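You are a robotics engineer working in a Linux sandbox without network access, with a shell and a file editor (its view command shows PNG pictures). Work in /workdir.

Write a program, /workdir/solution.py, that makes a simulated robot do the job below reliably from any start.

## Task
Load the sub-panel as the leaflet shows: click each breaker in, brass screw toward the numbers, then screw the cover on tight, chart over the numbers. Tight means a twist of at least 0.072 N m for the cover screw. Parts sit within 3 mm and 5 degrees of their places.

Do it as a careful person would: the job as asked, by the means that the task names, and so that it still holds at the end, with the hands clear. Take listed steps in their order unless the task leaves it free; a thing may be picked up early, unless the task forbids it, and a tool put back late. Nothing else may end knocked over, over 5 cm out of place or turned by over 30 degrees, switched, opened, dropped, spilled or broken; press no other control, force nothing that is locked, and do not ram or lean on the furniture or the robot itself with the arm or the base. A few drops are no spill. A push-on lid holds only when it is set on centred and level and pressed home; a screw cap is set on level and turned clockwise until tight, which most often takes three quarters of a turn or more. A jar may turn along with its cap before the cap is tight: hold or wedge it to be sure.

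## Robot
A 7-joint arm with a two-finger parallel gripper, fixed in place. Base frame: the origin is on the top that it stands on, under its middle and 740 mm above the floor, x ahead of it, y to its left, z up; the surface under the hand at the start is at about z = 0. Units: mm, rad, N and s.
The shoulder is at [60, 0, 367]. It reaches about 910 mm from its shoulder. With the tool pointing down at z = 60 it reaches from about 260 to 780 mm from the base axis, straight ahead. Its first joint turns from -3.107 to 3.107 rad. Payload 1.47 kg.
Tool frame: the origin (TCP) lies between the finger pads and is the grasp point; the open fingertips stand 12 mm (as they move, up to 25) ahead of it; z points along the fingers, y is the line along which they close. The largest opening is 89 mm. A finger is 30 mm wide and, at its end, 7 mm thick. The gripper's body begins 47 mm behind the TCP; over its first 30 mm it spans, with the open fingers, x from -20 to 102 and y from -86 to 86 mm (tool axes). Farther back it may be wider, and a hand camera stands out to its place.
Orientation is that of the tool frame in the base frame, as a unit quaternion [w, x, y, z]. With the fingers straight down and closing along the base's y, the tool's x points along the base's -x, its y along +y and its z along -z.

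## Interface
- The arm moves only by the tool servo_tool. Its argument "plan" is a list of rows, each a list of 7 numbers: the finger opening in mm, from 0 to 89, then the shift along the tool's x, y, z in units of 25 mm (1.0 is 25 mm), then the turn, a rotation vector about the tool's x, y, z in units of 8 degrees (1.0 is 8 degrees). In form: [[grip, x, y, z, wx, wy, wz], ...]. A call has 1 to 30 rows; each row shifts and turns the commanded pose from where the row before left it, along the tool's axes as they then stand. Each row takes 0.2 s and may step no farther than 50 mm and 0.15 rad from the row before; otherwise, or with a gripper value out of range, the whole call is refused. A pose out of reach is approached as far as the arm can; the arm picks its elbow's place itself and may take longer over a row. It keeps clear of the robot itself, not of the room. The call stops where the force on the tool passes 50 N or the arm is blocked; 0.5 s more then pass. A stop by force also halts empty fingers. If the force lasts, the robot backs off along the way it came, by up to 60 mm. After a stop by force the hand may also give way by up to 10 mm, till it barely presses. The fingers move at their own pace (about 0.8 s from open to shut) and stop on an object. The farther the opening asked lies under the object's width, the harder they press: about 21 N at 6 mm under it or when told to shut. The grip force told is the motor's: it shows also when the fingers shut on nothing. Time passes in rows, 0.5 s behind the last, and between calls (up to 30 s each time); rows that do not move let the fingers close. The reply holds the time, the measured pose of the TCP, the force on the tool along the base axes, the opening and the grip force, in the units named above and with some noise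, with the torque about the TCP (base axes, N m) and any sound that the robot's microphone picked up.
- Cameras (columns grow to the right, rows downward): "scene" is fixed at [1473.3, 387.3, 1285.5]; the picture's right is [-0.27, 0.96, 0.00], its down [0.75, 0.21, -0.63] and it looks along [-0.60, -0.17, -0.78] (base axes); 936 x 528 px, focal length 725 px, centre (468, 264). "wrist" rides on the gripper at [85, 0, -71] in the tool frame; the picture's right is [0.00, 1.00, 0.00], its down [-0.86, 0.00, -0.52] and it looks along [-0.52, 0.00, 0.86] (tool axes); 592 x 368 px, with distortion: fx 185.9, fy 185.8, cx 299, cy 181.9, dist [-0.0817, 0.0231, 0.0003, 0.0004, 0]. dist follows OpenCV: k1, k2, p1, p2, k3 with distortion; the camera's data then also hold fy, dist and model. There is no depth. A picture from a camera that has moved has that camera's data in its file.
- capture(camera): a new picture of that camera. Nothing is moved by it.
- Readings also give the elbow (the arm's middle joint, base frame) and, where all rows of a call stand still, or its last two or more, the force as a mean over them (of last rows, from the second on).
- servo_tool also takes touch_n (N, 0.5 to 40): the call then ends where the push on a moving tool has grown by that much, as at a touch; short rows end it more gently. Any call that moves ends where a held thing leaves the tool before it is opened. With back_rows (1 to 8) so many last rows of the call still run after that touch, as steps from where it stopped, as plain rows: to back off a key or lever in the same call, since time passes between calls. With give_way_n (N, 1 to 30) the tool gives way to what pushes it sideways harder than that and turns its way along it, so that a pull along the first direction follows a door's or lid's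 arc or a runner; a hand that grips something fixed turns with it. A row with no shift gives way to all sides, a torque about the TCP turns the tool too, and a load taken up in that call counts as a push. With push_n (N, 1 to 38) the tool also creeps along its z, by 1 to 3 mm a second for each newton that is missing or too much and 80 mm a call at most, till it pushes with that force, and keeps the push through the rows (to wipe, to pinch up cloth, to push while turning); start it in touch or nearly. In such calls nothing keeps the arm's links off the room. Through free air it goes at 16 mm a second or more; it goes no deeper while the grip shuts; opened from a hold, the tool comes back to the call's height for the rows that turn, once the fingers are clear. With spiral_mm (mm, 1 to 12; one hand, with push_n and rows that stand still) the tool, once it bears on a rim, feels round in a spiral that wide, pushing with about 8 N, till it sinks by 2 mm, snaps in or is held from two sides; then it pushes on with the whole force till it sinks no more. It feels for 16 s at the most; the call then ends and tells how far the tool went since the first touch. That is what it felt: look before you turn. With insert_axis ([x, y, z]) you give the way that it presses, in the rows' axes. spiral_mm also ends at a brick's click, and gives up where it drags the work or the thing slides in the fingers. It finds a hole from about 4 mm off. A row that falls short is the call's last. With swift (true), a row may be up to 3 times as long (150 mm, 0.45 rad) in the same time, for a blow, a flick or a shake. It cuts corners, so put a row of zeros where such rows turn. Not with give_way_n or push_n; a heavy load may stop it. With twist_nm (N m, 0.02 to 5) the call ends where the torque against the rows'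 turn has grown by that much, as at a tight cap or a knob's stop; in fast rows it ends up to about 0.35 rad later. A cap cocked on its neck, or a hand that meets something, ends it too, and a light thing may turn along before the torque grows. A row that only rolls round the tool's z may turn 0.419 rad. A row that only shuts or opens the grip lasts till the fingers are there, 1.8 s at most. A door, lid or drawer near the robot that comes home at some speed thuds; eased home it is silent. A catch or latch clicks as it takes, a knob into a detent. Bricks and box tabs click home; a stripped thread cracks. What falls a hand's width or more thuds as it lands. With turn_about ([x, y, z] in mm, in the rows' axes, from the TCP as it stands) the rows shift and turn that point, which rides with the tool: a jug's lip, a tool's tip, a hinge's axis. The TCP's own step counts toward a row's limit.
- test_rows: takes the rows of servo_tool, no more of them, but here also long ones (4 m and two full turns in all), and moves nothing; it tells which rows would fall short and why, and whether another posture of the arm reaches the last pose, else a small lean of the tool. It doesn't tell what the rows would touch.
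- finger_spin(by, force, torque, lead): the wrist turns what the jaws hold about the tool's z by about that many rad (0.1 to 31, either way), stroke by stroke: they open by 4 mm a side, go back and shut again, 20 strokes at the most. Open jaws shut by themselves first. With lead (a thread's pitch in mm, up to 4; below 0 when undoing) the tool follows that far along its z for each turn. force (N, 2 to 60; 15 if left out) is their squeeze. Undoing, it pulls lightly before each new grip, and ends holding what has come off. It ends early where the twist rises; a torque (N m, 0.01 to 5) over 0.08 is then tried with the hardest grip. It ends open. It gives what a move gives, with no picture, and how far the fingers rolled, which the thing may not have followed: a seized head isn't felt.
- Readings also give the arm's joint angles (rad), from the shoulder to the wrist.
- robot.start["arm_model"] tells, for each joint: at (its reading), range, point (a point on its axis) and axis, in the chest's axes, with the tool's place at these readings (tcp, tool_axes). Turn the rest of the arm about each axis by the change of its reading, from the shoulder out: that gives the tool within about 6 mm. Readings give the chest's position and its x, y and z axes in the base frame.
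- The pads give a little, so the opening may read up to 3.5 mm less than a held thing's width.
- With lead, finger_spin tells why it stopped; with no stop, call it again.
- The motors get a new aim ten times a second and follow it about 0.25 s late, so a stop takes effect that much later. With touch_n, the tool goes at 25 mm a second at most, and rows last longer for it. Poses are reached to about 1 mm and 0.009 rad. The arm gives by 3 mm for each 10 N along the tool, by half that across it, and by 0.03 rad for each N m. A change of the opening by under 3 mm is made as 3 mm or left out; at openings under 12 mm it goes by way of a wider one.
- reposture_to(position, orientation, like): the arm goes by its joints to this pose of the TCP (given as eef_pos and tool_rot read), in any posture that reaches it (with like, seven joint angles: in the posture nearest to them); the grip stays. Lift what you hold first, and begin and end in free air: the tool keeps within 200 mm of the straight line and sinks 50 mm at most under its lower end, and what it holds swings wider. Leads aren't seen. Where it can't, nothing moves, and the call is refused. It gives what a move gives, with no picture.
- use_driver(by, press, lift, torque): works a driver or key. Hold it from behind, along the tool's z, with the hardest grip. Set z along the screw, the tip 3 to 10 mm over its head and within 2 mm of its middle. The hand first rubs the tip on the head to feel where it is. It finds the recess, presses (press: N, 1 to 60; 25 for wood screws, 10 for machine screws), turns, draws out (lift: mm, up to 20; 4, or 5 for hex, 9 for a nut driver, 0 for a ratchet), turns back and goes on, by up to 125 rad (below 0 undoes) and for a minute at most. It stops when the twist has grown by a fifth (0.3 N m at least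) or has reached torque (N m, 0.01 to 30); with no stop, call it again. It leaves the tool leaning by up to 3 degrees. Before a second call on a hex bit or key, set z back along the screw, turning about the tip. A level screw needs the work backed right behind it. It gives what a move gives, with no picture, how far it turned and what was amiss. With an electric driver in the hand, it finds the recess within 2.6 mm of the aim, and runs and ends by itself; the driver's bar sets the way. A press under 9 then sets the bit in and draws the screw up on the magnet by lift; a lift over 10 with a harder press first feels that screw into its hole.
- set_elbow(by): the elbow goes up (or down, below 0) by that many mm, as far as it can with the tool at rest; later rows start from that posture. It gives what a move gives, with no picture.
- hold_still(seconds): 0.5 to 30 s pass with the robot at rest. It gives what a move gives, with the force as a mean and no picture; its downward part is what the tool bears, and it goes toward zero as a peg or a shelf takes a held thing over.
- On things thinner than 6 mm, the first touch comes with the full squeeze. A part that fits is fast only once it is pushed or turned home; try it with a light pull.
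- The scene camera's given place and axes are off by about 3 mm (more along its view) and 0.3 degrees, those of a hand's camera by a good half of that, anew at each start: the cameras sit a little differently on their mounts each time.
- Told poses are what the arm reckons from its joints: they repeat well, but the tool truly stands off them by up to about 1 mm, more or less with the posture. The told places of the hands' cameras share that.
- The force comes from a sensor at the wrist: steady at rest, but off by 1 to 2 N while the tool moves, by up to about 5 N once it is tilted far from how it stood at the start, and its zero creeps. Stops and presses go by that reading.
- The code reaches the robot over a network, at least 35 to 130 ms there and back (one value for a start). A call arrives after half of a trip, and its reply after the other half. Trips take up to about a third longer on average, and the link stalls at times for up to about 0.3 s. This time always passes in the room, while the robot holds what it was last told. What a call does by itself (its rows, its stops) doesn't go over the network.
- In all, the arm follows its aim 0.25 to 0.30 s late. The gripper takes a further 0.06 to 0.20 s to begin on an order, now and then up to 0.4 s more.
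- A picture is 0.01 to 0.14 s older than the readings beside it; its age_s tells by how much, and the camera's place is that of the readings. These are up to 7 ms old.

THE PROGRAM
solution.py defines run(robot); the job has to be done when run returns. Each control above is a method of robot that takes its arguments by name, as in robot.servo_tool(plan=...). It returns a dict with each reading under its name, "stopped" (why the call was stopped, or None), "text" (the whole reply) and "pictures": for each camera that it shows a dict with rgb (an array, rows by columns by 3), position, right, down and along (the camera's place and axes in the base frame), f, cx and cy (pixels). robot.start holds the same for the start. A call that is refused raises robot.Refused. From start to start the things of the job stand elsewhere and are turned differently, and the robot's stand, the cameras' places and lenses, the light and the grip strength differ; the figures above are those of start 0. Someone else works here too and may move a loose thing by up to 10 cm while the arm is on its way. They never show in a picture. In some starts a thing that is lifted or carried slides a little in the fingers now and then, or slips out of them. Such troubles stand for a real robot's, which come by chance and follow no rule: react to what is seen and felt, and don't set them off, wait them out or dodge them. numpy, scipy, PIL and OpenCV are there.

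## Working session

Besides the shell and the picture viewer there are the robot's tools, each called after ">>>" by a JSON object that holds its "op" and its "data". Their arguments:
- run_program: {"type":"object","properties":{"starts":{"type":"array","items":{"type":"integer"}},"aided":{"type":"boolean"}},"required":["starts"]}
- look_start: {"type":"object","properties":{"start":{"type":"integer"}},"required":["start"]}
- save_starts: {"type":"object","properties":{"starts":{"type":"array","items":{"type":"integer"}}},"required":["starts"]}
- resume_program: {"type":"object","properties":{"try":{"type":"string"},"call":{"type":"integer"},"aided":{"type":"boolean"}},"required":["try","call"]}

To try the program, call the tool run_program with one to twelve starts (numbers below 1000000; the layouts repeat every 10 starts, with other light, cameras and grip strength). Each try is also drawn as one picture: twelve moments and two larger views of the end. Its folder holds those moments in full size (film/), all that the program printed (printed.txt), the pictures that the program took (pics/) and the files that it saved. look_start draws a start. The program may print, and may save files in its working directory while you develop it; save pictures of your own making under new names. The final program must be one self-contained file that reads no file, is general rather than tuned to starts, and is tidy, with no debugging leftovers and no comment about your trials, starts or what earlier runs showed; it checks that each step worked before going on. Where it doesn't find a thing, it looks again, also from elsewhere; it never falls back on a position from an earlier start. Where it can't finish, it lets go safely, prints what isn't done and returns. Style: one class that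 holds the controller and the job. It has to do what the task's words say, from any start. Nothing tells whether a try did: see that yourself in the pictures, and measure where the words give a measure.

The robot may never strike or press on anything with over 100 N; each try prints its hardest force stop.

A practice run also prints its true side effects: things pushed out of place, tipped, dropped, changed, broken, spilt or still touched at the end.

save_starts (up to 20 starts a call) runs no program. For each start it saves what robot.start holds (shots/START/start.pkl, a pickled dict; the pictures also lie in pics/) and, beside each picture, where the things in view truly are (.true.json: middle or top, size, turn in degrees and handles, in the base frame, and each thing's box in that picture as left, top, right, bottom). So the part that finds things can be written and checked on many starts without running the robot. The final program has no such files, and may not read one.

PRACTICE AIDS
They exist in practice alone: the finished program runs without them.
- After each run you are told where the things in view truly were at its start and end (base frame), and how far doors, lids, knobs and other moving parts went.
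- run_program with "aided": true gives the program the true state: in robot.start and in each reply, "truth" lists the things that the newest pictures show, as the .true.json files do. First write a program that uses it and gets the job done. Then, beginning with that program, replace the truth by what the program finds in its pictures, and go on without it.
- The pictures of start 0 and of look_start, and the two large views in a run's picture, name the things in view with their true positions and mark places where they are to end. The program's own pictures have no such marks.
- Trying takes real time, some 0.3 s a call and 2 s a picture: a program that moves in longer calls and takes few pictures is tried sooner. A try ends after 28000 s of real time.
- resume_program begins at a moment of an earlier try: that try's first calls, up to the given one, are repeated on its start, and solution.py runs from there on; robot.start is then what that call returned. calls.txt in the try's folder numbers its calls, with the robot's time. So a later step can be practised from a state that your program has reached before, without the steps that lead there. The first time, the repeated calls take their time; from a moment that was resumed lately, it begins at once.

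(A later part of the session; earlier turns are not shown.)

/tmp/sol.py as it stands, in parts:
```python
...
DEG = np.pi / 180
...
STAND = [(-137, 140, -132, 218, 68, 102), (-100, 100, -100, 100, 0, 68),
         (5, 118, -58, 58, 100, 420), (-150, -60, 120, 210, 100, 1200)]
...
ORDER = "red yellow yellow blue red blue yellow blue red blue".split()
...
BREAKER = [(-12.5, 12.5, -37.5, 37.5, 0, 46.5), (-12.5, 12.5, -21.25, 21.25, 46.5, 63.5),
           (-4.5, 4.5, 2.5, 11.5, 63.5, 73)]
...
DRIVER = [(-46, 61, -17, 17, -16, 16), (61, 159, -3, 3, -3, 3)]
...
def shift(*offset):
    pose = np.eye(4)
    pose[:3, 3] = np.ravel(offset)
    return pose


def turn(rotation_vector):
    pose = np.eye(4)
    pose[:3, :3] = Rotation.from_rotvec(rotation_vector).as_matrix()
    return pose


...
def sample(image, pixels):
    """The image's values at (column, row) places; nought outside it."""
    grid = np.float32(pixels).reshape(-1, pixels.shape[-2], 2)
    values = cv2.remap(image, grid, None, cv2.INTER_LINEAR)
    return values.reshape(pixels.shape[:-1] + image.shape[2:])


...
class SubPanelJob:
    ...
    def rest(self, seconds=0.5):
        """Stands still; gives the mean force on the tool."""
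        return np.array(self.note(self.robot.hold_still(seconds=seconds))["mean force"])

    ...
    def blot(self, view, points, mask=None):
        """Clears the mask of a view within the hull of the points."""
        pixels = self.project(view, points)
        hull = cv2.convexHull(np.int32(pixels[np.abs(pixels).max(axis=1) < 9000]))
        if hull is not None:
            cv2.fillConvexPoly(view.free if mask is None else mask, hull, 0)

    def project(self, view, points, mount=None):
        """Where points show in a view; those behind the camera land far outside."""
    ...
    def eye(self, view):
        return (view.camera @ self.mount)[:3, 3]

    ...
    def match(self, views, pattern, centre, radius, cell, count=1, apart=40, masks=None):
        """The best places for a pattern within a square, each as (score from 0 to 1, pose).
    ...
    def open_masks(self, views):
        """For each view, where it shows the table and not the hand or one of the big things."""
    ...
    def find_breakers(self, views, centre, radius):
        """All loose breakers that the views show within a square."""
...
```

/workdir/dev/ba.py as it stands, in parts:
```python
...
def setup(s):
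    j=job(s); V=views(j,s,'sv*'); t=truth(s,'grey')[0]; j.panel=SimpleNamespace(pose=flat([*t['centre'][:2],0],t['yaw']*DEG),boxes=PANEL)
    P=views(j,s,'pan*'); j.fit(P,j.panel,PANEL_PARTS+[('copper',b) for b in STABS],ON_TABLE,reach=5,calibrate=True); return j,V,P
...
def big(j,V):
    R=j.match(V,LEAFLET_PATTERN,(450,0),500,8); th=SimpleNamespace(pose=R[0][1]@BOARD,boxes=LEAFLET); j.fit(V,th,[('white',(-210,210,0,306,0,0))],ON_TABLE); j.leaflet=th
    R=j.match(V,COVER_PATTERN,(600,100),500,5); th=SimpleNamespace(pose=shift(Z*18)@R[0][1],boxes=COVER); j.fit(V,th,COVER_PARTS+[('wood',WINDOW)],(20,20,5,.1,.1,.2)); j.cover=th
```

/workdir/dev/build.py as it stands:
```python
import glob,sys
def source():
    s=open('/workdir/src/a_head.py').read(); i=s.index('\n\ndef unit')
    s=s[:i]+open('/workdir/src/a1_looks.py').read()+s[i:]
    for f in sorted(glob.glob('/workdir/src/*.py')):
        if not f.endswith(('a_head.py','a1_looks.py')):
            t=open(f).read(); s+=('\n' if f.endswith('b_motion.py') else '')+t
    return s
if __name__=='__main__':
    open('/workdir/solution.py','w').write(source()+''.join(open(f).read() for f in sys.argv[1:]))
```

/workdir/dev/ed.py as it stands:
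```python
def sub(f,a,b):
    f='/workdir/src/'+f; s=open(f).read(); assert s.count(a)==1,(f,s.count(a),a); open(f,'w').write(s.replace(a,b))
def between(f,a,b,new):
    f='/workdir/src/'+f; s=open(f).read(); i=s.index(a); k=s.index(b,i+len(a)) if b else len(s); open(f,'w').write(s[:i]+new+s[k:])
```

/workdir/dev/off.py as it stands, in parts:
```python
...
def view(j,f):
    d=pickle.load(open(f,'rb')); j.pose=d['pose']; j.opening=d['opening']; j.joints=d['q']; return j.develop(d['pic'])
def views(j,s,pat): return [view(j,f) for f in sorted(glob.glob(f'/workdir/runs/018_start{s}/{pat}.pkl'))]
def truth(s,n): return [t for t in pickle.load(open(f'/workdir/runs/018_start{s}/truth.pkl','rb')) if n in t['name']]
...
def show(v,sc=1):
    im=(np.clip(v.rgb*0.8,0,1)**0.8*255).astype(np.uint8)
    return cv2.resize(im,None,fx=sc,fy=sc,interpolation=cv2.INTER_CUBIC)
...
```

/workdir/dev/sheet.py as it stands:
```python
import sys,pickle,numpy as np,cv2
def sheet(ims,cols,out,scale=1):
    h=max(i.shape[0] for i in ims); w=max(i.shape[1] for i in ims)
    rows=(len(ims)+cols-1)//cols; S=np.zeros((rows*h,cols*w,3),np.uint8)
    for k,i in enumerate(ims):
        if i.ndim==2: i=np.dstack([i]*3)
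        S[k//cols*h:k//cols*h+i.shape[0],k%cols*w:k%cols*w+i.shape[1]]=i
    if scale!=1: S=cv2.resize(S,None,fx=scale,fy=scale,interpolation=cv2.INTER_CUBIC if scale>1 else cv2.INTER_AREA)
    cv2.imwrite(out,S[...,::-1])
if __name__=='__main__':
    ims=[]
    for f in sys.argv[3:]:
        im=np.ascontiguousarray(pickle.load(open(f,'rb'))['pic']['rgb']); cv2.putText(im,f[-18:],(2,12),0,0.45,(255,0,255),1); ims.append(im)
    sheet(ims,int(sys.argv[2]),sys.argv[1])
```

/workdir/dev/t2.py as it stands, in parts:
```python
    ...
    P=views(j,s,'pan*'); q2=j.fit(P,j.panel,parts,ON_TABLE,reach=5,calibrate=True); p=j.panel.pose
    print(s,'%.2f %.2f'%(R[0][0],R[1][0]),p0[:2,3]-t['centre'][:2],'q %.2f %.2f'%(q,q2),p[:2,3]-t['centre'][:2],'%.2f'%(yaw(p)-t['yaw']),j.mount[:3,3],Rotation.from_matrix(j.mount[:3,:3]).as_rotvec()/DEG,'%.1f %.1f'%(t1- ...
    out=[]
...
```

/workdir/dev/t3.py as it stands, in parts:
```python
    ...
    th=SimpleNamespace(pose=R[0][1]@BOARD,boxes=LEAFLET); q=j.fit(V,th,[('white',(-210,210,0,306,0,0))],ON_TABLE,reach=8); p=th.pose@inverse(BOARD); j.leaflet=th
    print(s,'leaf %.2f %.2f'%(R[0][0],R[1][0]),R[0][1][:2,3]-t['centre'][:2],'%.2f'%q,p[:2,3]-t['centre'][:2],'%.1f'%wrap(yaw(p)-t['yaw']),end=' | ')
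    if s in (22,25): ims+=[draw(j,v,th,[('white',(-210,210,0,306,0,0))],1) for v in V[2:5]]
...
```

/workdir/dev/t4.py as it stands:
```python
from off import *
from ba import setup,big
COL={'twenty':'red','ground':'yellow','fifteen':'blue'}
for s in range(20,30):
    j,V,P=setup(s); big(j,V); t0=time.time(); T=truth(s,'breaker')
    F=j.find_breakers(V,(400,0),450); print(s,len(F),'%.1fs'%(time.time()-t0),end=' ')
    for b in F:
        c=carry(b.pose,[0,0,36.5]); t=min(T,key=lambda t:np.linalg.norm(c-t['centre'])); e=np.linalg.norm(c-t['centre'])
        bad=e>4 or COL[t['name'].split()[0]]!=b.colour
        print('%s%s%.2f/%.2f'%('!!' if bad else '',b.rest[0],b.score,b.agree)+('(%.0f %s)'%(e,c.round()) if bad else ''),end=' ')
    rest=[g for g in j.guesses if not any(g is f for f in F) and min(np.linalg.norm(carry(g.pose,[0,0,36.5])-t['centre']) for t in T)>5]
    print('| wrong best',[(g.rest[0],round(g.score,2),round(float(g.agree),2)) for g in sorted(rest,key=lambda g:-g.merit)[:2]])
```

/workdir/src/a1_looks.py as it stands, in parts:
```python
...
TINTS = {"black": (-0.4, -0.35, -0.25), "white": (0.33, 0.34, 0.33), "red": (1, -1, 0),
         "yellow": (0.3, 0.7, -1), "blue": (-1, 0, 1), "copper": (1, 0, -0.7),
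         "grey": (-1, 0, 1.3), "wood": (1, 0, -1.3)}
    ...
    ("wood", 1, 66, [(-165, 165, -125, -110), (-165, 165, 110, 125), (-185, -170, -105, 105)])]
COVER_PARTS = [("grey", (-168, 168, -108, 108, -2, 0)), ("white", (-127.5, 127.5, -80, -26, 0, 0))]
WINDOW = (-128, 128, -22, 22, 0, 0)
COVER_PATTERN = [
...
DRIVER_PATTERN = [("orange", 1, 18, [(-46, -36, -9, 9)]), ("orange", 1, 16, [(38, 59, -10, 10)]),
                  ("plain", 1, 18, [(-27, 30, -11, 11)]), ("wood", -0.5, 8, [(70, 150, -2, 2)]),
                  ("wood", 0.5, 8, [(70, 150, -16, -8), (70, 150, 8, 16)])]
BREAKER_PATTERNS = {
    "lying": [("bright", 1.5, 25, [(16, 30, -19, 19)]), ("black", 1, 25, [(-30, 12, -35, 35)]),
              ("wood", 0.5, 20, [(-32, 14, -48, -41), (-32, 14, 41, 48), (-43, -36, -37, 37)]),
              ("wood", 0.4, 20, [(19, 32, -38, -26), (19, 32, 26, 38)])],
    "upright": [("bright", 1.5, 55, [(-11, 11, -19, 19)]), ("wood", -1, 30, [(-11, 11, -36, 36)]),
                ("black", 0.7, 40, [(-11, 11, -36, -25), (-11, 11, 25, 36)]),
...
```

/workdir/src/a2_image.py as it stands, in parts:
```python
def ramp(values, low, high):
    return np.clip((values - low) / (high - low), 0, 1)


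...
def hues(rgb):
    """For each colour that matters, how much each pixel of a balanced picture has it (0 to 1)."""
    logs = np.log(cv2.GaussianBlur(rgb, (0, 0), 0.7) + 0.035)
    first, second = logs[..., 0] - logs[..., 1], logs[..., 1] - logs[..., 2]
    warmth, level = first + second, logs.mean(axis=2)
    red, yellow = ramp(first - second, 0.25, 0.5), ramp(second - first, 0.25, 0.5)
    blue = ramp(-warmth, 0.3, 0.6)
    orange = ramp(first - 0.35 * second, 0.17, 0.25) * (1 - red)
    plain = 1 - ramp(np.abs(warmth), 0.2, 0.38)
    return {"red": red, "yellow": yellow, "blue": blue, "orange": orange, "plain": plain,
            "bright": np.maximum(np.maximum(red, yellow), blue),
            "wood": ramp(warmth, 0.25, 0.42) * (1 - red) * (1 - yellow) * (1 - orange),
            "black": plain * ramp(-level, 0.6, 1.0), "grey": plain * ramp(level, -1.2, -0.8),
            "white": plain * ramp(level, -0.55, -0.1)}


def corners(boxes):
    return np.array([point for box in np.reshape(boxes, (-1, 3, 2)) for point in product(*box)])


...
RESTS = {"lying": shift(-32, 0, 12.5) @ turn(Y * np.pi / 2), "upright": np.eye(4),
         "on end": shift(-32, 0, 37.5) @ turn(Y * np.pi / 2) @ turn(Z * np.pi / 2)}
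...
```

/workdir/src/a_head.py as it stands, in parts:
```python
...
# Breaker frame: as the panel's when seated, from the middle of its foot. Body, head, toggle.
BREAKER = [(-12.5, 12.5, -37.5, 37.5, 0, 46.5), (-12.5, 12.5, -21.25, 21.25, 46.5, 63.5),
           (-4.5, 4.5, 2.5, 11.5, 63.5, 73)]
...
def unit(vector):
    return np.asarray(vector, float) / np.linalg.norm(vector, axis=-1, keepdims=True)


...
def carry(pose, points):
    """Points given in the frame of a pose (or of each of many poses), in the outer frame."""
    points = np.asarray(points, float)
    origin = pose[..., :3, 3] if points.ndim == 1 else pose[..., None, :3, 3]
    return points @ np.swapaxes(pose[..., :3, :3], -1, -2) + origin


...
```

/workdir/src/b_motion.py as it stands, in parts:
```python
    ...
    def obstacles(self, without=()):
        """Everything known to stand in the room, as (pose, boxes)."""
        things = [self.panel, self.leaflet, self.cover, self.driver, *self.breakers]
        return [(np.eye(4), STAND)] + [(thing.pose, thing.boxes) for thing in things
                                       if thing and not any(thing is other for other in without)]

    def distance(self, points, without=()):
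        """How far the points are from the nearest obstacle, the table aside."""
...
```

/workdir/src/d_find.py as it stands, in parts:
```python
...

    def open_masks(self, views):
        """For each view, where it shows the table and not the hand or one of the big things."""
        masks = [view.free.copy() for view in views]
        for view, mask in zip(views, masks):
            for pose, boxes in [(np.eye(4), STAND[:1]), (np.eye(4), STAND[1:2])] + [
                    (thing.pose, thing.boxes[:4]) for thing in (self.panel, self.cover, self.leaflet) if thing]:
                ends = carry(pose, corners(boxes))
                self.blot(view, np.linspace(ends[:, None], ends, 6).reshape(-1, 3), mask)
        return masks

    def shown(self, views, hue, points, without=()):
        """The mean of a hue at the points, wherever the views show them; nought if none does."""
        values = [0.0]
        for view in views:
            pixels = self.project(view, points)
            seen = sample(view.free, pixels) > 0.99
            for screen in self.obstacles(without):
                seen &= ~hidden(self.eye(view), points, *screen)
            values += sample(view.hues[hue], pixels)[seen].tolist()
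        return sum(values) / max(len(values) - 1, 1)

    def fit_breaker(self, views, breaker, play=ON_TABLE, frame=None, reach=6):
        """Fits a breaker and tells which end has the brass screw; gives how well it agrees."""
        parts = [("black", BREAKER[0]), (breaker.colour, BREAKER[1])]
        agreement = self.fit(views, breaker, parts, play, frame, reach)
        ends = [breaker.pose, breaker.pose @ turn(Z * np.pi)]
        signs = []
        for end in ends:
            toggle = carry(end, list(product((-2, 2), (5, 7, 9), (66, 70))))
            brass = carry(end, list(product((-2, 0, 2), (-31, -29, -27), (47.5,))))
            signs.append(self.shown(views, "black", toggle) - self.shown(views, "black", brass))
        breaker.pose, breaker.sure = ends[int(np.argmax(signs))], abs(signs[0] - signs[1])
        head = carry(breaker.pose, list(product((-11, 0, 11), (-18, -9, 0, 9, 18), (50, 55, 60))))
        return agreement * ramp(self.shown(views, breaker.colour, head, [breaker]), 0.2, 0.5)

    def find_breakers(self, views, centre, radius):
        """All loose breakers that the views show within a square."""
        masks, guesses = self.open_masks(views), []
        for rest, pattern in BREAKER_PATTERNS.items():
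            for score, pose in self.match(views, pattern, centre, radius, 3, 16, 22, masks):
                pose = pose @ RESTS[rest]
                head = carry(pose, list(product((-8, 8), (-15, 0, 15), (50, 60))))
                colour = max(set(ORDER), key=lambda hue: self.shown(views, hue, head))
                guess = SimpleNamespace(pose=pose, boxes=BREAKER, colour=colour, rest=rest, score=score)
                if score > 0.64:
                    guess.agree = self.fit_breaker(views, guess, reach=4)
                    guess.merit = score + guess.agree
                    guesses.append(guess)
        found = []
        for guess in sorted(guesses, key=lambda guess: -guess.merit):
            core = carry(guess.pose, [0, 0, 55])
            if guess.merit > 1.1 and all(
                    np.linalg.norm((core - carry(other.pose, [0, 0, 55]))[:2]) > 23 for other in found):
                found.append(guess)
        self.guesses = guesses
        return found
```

```bash
cd /workdir/dev; python3 - <<'E'
from ed import *
sub('a1_looks.py','(-127.5, 127.5, -80, -26, 0, 0)','(-127.5, 127.5, -81.2, -26.2, 0, 0)')
sub('a1_looks.py','WINDOW = (-128, 128, -22, 22, 0, 0)','WINDOW = (-127.5, 127.5, -22, 22, 0, 0)')
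sub('a_head.py','-21.25, 21.25','-21, 21')
E
cat > t5.py <<'E'
from off import *
from ba import setup,big
j,V,P=setup(24); big(j,V); t=[t for t in truth(24,'breaker') if t['tilt']==0][0]; print(t)
F=j.find_breakers(V,(400,0),450)
for g in j.guesses:
    c=carry(g.pose,[0,0,36.5])
    if np.linalg.norm(c-t['centre'])<45: print(g.rest,g.colour,c,round(g.score,2),g.agree)
print([(round(a,2),p[:2,3]) for a,p in j.match(V,BREAKER_PATTERNS['upright'],(400,0),450,3,16,22,j.open_masks(V))])
# single close views
COL={'twenty':'red','ground':'yellow','fifteen':'blue'}
for s in range(20,30):
    j,V,P=setup(s); big(j,V); T=truth(s,'breaker'); out=[]
    for v in views(j,s,'brk*'):
        c=j.eye(v); d=(v.camera[:3,:3]@unit([0,-0.2,1])); c=c-d*c[2]/d[2]
        F=j.find_breakers([v],c,110); n=0
        for t in T:
            if np.abs(np.array(t['centre'])-c)[:2].max()<80:
                ok=any(np.linalg.norm(carry(b.pose,[0,0,36.5])-t['centre'])<4 for b in F); out.append('.' if ok else 'MISS%d'%t['tilt'])
        for b in F:
            if min(np.linalg.norm(carry(b.pose,[0,0,36.5])-t['centre']) for t in T)>4: out.append('F%s%.2f/%.2f'%(b.rest[0],b.score,b.agree))
    print(s,' '.join(out))
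E
time python3 t5.py
```

```text
{'name': 'fifteen amp breaker', 'centre': [437.0, -143.0, 37.0], 'size': [25.0, 75.0, 73.0], 'yaw': 43.0, 'tilt': 0, 'foot_top_z': [0.0, 73.0]}
upright blue [ 437.05 -131.63   36.5 ] 0.76 0.18880203487414374
upright blue [ 443.21 -139.76   36.5 ] 0.64 0.3091248311617274
on end blue [ 445.64 -114.43   37.5 ] 0.71 0.21752854979838726
on end blue [ 411.43 -151.75   37.5 ] 0.7 0.2735531637042276
on end blue [ 415.84 -135.99   37.5 ] 0.66 0.20811309049929624
on end blue [ 462.92 -129.59   37.5 ] 0.65 0.3083416273335337
[(0.76, array([ 430., -132.])), (0.68, array([ 352., -177.])), (0.67, array([394.,  -6.])), (0.64, array([ 451., -141.])), (0.63, array([ 565., -186.])), (0.62, array([ -44., -273.])), (0.6, array([493., 276.])), (0.6, array([490., -81.])), (0.6, array([274.,  30.])), (0.6, array([ -47., -297.])), (0.59, array([334., -72.])), (0.58, array([307., -87.])), (0.58, array([ -41., -333.])), (0.58, array([  22., -114.])), (0.57, array([ 235., -210.])), (0.57, array([ 433., -156.]))]
20 . . . . . .
21 . Fl0.89/0.41 . . Fl0.77/0.40 . . . . Fl0.92/0.56 .
22 . . . . . .
23 . . . . . . . Fl0.87/0.52 .
24 . . . . . . . . .
25 . . . . . . . . .
26 . Fo0.80/0.34 . . Fl0.81/0.35 . Fl0.83/0.35 Fl0.86/0.30 . . . . . Fo0.71/0.46
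27 MISS0 . . . . . . . Fo0.78/0.38 . . Fo0.78/0.33 . . Fo0.81/0.38 .
28 . . . . Fl0.86/0.35 . . .
29 . . . . Fl0.75/0.52 . Fl0.78/0.35
real	0m55.144s
user	0m54.547s
sys	0m0.302s
```

```bash
cd /workdir/dev; cat > t6.py <<'E'
from off import *
from ba import setup,big
ims=[]
def spots(v):
    sm=cv2.GaussianBlur(v.rgb,(0,0),0.7); bg=np.float32(cv2.medianBlur(np.uint8(np.clip(v.rgb*200,0,255)),31))/200
    L=np.log(sm+0.035)-np.log(bg+0.035)
    return L
for s in range(20,30):
    j,V,P=setup(s); T=truth(s,'cover screw')
    for k,t in enumerate(T):
        f=f'/workdir/runs/018_start{s}/scr{k}.pkl'
        if not os.path.exists(f): ims+=[np.zeros((150,150,3),np.uint8)]*3; continue
        v=view(j,f); g=np.arange(-25,25,1/3); pts=np.dstack([*np.meshgrid(g+t['centre'][0],t['centre'][1]-g),np.full((150,150),4.)])
        px=j.project(v,pts); ims.append(sample(show(v),px)); L=sample(spots(v),px)
        ims.append(np.uint8(np.clip(np.dstack([np.abs(L.mean(2))*400,(L[...,2]-L[...,0])*600,0*L[...,0]]),0,255)))
        acc=0;n=1e-6
        for w in V:
            px=j.project(w,pts); L=sample(spots(w),px); m=sample(w.free,px)*(np.linalg.norm(j.eye(w)-t['centre'])<520); acc=acc+m[...,None]*np.dstack([np.abs(L.mean(2))*800,(L[...,2]-L[...,0])*1200,0*L[...,0]]); n=n+m[...,None]
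        ims.append(np.uint8(np.clip(acc/n,0,255)))
sheet(ims,12,'/workdir/v/a.png')
E
python3 t6.py
```

```text
(no output)
```

View /workdir/v/a.png

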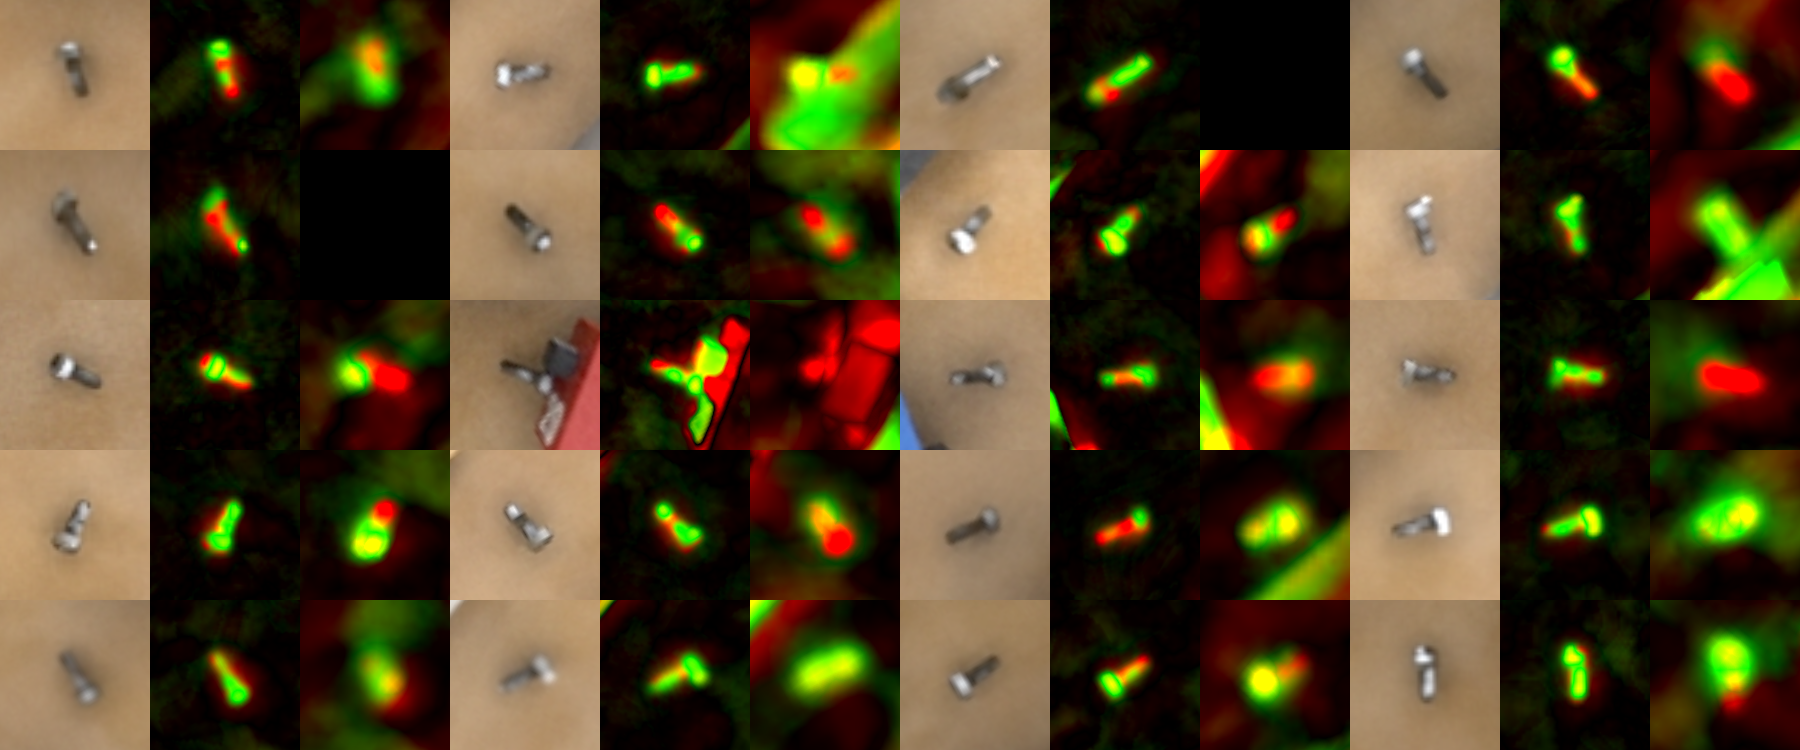

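```bash
cd /workdir/dev; python3 - <<'E'
from ed import *
between('a2_image.py','    return {"red": red','\n\ndef corners','''    wood = ramp(warmth, 0.25, 0.42) * (1 - red) * (1 - yellow) * (1 - orange)
    around = cv2.GaussianBlur(np.dstack([warmth * wood, level * wood, wood]), (0, 0), 9) + 1e-6
    duller, darker = (around[..., i] / around[..., 2] - now for i, now in enumerate((warmth, level)))
    return {"red": red, "yellow": yellow, "blue": blue, "orange": orange, "plain": plain, "wood": wood,
            "black": plain * ramp(-level, 0.6, 1.0), "grey": plain * ramp(level, -1.2, -0.8),
            "white": plain * ramp(level, -0.55, -0.1),
            "speck": ramp(np.hypot(2.4 * np.maximum(duller, 0), 1.3 * darker), 0.1, 0.7)}
''')
s=open('/workdir/src/a1_looks.py').read().replace('"bright"','"head"')
s+='''SPECK_PATTERN = [("speck", 2, 4, [(-7, 7, -3, 3)]), ("speck", -1.5, 4, [
    (-20, 20, -17, -10), (-20, 20, 10, 17), (-22, -15, -10, 10), (15, 22, -10, 10)])]
SCREW_PATTERN = [
    ("speck", 1, 4, [(2, 15.5, -2.2, 2.2), (-2, 2, -2.2, 2.2)]),
    ("speck", 0.6, 4, [(-1.8, 1.8, -4.5, -2.5), (-1.8, 1.8, 2.5, 4.5)]),
    ("speck", -1, 4, [(5, 16, -6, -3.2), (5, 16, 3.2, 6)]),
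    ("speck", -0.6, 4, [(-6, -3.2, -4, 4), (17, 20, -3, 3), (-2, 2, -9, -6), (-2, 2, 6, 9)])]
'''
open('/workdir/src/a1_looks.py','w').write(s)
between('d_find.py','    def open_masks','    def shown','''    def open_masks(self, views, without=()):
        """For each view, where it shows neither the hand nor one of the known things."""
        masks = [view.free.copy() for view in views]
        for view, mask in zip(views, masks):
            for pose, boxes in self.obstacles(without):
                ends = carry(pose, corners(boxes))
                self.blot(view, np.linspace(ends[:, None], ends, 5).reshape(-1, 3), mask)
        return masks

''')
sub('b_motion.py','''        return [(np.eye(4), STAND)] + [(thing.pose, thing.boxes) for thing in things
                                       if thing and not any(thing is other for other in without)]''','''        return [(np.eye(4), [box]) for box in STAND] + [
            (thing.pose, thing.boxes) for thing in things
            if thing and not any(thing is other for other in without)]''')
between('d_find.py','    def find_breakers',None,'''    def find_breakers(self, views, centre, radius):
        """Finds the loose breakers that the views show within a square."""
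        self.breakers, guesses = [], []
        masks = self.open_masks(views)
        for colour, rest in product(TINTS.keys() & set(ORDER), RESTS):
            pattern = [(colour if hue == "head" else hue, *row) for hue, *row in BREAKER_PATTERNS[rest]]
            for score, pose in self.match(views, pattern, centre, radius, 3, 8, 16, masks):
                guess = SimpleNamespace(pose=pose @ RESTS[rest], boxes=BREAKER, colour=colour, rest=rest, score=score)
                if score > 0.64:
                    guess.agree = self.fit_breaker(views, guess, reach=4)
                    guesses.append((score + guess.agree, guess))
        for merit, guess in sorted(guesses, key=lambda pair: -pair[0]):
            wanted = ORDER[self.filled:].count(guess.colour)
            core = carry(guess.pose, list(product((0,), (-15, 0, 15), (10, 30, 55))))
            if (merit > 1.25 and self.distance(core).min() > 3
                    and sum(other.colour == guess.colour for other in self.breakers) < wanted):
                self.breakers.append(guess)
        self.guesses = [g for _, g in guesses]
        return self.breakers
''')
sub('d_find.py','breaker.colour, head, [breaker]','breaker.colour, head, [breaker]')
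E
sed -i 's/g.merit/(g.score+g.agree)/' t4.py; python3 t4.py | cut -c1-220
cat > t7.py <<'E'
from off import *
from ba import setup,big
ims=[]
for s in range(20,30):
    j,V,P=setup(s); big(j,V); j.find_breakers(V,(400,0),450); T=truth(s,'cover screw')
    R=j.match(V,DRIVER_PATTERN,(500,0),450,4); j.driver=SimpleNamespace(pose=shift(Z*15)@R[0][1]@turn(Y*4*DEG),boxes=DRIVER)
    R=j.match(V,SPECK_PATTERN+[('wood',1,4,SPECK_PATTERN[1][3])],(400,0),450,2,8,20,j.open_masks(V))
    print(s,' '.join(('*' if min(np.linalg.norm(p[:2,3]-t['centre'][:2]) for t in T)<8 else '')+'%.2f(%d,%d)'%(a,*p[:2,3]) for a,p in R),[t['centre'][:2] for t in T])
    for k,t in enumerate(T):
        f=f'/workdir/runs/018_start{s}/scr{k}.pkl'
        if not os.path.exists(f): continue
        v=view(j,f); R=j.match([v],SCREW_PATTERN,t['centre'],18,0.5,2,6); p=R[0][1]
        g=np.arange(-25,25,1/3); pts=np.dstack([*np.meshgrid(g+t['centre'][0],t['centre'][1]-g),np.full((150,150),4.)])
        px=j.project(v,pts); im=sample(show(v),px); to=lambda q:tuple(np.int32([(q[0]-t['centre'][0]+25)*3,(t['centre'][1]-q[1]+25)*3]))
        cv2.line(im,to(carry(p,[0,0,0])),to(carry(p,[16,0,0])),(0,255,0)); cv2.line(im,to(carry(p,[0,-4.5,0])),to(carry(p,[0,4.5,0])),(0,255,0))
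        cv2.putText(im,'%.2f %.2f'%(R[0][0],R[1][0]),(2,12),0,0.45,(0,0,255)); cv2.putText(im,'%.1f %.1f'%tuple((carry(p,[7,0,0])-t['centre'])[:2]),(2,144),0,0.45,(0,0,255)); ims+=[im,np.uint8(sample(v.hues['speck'],px)*255)]
sheet(ims,10,'/workdir/v/a.png')
E
python3 t7.py
```

```text
20 10 8.8s l0.97/0.98 l0.94/0.92 l0.96/0.87 l0.95/0.87 l0.95/0.84 l0.96/0.78 l0.89/0.82 l0.94/0.76 u0.74/0.93 u0.76/0.76 | wrong best [('l', 0.79, 0.54), ('o', 0.75, 0.3)]
21 10 8.0s l0.93/0.96 l0.95/0.93 l0.90/0.97 l0.93/0.93 l0.95/0.90 l0.94/0.89 l0.89/0.93 l0.92/0.89 l0.92/0.84 l0.83/0.79 | wrong best [('o', 0.82, 0.59), ('o', 0.85, 0.36)]
22 10 8.3s l0.97/0.96 l0.96/0.96 l0.95/0.91 l0.93/0.91 l0.93/0.88 l0.90/0.89 l0.93/0.83 u0.77/0.98 u0.73/0.91 l0.75/0.87 | wrong best [('l', 0.79, 0.48), ('o', 0.71, 0.38)]
23 10 8.0s l0.97/0.97 l0.93/0.97 l0.94/0.92 l0.97/0.88 l0.93/0.91 l0.95/0.88 l0.96/0.86 l0.92/0.89 l0.96/0.84 u0.83/0.95 | wrong best [('l', 0.75, 0.44), ('l', 0.75, 0.39)]
24 10 9.2s l0.95/0.94 l0.96/0.90 l0.92/0.94 l0.93/0.91 l0.93/0.89 l0.91/0.88 l0.95/0.84 l0.89/0.88 l0.88/0.61 u0.69/0.74 | wrong best [('o', 0.82, 0.5), ('o', 0.81, 0.35)]
25 10 7.0s l0.96/0.98 l0.95/0.93 l0.96/0.87 l0.96/0.82 l0.94/0.83 l0.93/0.83 l0.95/0.81 l0.92/0.84 l0.92/0.82 l0.96/0.73 | wrong best [('l', 0.81, 0.51), ('l', 0.78, 0.38)]
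26 10 7.3s l0.92/0.98 l0.97/0.92 l0.96/0.91 l0.93/0.91 l0.87/0.92 l0.96/0.83 l0.95/0.78 l0.93/0.78 l0.80/0.85 u0.84/0.74 | wrong best [('l', 0.75, 0.4), ('l', 0.79, 0.35)]
27 10 7.7s l0.97/0.93 l0.95/0.88 l0.95/0.86 l0.93/0.88 l0.91/0.86 l0.87/0.82 l0.91/0.75 u0.79/0.83 u0.77/0.83 u0.83/0.74 | wrong best [('l', 0.76, 0.44), ('l', 0.78, 0.4)]
28 10 6.7s l0.95/0.88 l0.92/0.92 l0.96/0.88 l0.95/0.84 l0.92/0.82 l0.95/0.79 l0.95/0.78 l0.87/0.85 u0.72/0.89 l0.87/0.68 | wrong best [('l', 0.73, 0.34), ('o', 0.69, 0.36)]
29 10 6.5s l0.95/0.98 l0.96/0.95 l0.95/0.94 l0.92/0.92 l0.96/0.86 l0.92/0.90 l0.91/0.91 l0.93/0.88 l0.94/0.86 l0.94/0.83 | wrong best [('o', 0.81, 0.57), ('o', 0.82, 0.44)]
20 *0.89(406,82) 0.86(82,-294) *0.83(436,-344) 0.79(98,150) 0.79(184,102) 0.79(232,62) 0.79(230,-110) 0.78(100,-318) [[436.0, -345.0], [408.0, 82.0]]
21 0.86(68,-278) *0.85(262,-250) 0.82(82,-294) 0.79(92,166) 0.79(132,188) 0.79(180,156) 0.79(490,430) 0.78(108,206) [[227.0, 121.0], [260.0, -248.0]]
22 0.83(134,102) 0.82(176,32) 0.81(584,36) *0.81(74,-204) 0.80(408,34) 0.80(184,-110) 0.79(144,-152) 0.79(210,32) [[76.0, -205.0], [29.0, -321.0]]
23 *0.91(396,6) 0.85(-32,-234) *0.85(356,-278) 0.82(-18,-250) 0.82(200,-220) 0.80(106,150) 0.78(-50,-214) 0.78(256,-306) [[360.0, -275.0], [397.0, 5.0]]
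24 *0.91(320,156) 0.87(66,-276) 0.83(80,-292) 0.82(168,236) 0.80(214,226) 0.79(280,210) 0.78(-16,-108) 0.78(236,220) [[323.0, 156.0], [320.0, -161.0]]
25 *0.91(182,-258) 0.86(-50,-212) 0.85(-30,-234) *0.84(416,86) 0.81(222,50) 0.80(460,170) 0.79(-16,-250) 0.78(456,196) [[413.0, 87.0], [180.0, -256.0]]
26 *0.94(324,-378) *0.94(316,-176) 0.86(-40,-226) 0.83(-18,-248) 0.78(418,-28) 0.78(-20,-108) 0.78(34,-106) 0.77(336,-420) [[325.0, -375.0], [314.0, -174.0]]
27 *0.92(334,-362) *0.89(414,58) 0.85(-32,-232) 0.83(-48,-216) 0.82(-18,-248) 0.80(650,290) 0.78(-18,-108) 0.77(792,118) [[413.0, 58.0], [333.0, -363.0]]
28 *0.87(348,106) 0.84(-50,-212) *0.84(534,-164) 0.79(-32,-232) 0.79(216,20) 0.79(280,-146) 0.78(44,-106) 0.77(-16,-110) [[532.0, -163.0], [345.0, 104.0]]
29 *0.94(222,-206) *0.88(390,-202) 0.82(214,180) 0.80(90,204) 0.78(138,194) 0.77(110,18) 0.77(118,198) 0.77(208,-74) [[391.0, -201.0], [220.0, -209.0]]
```

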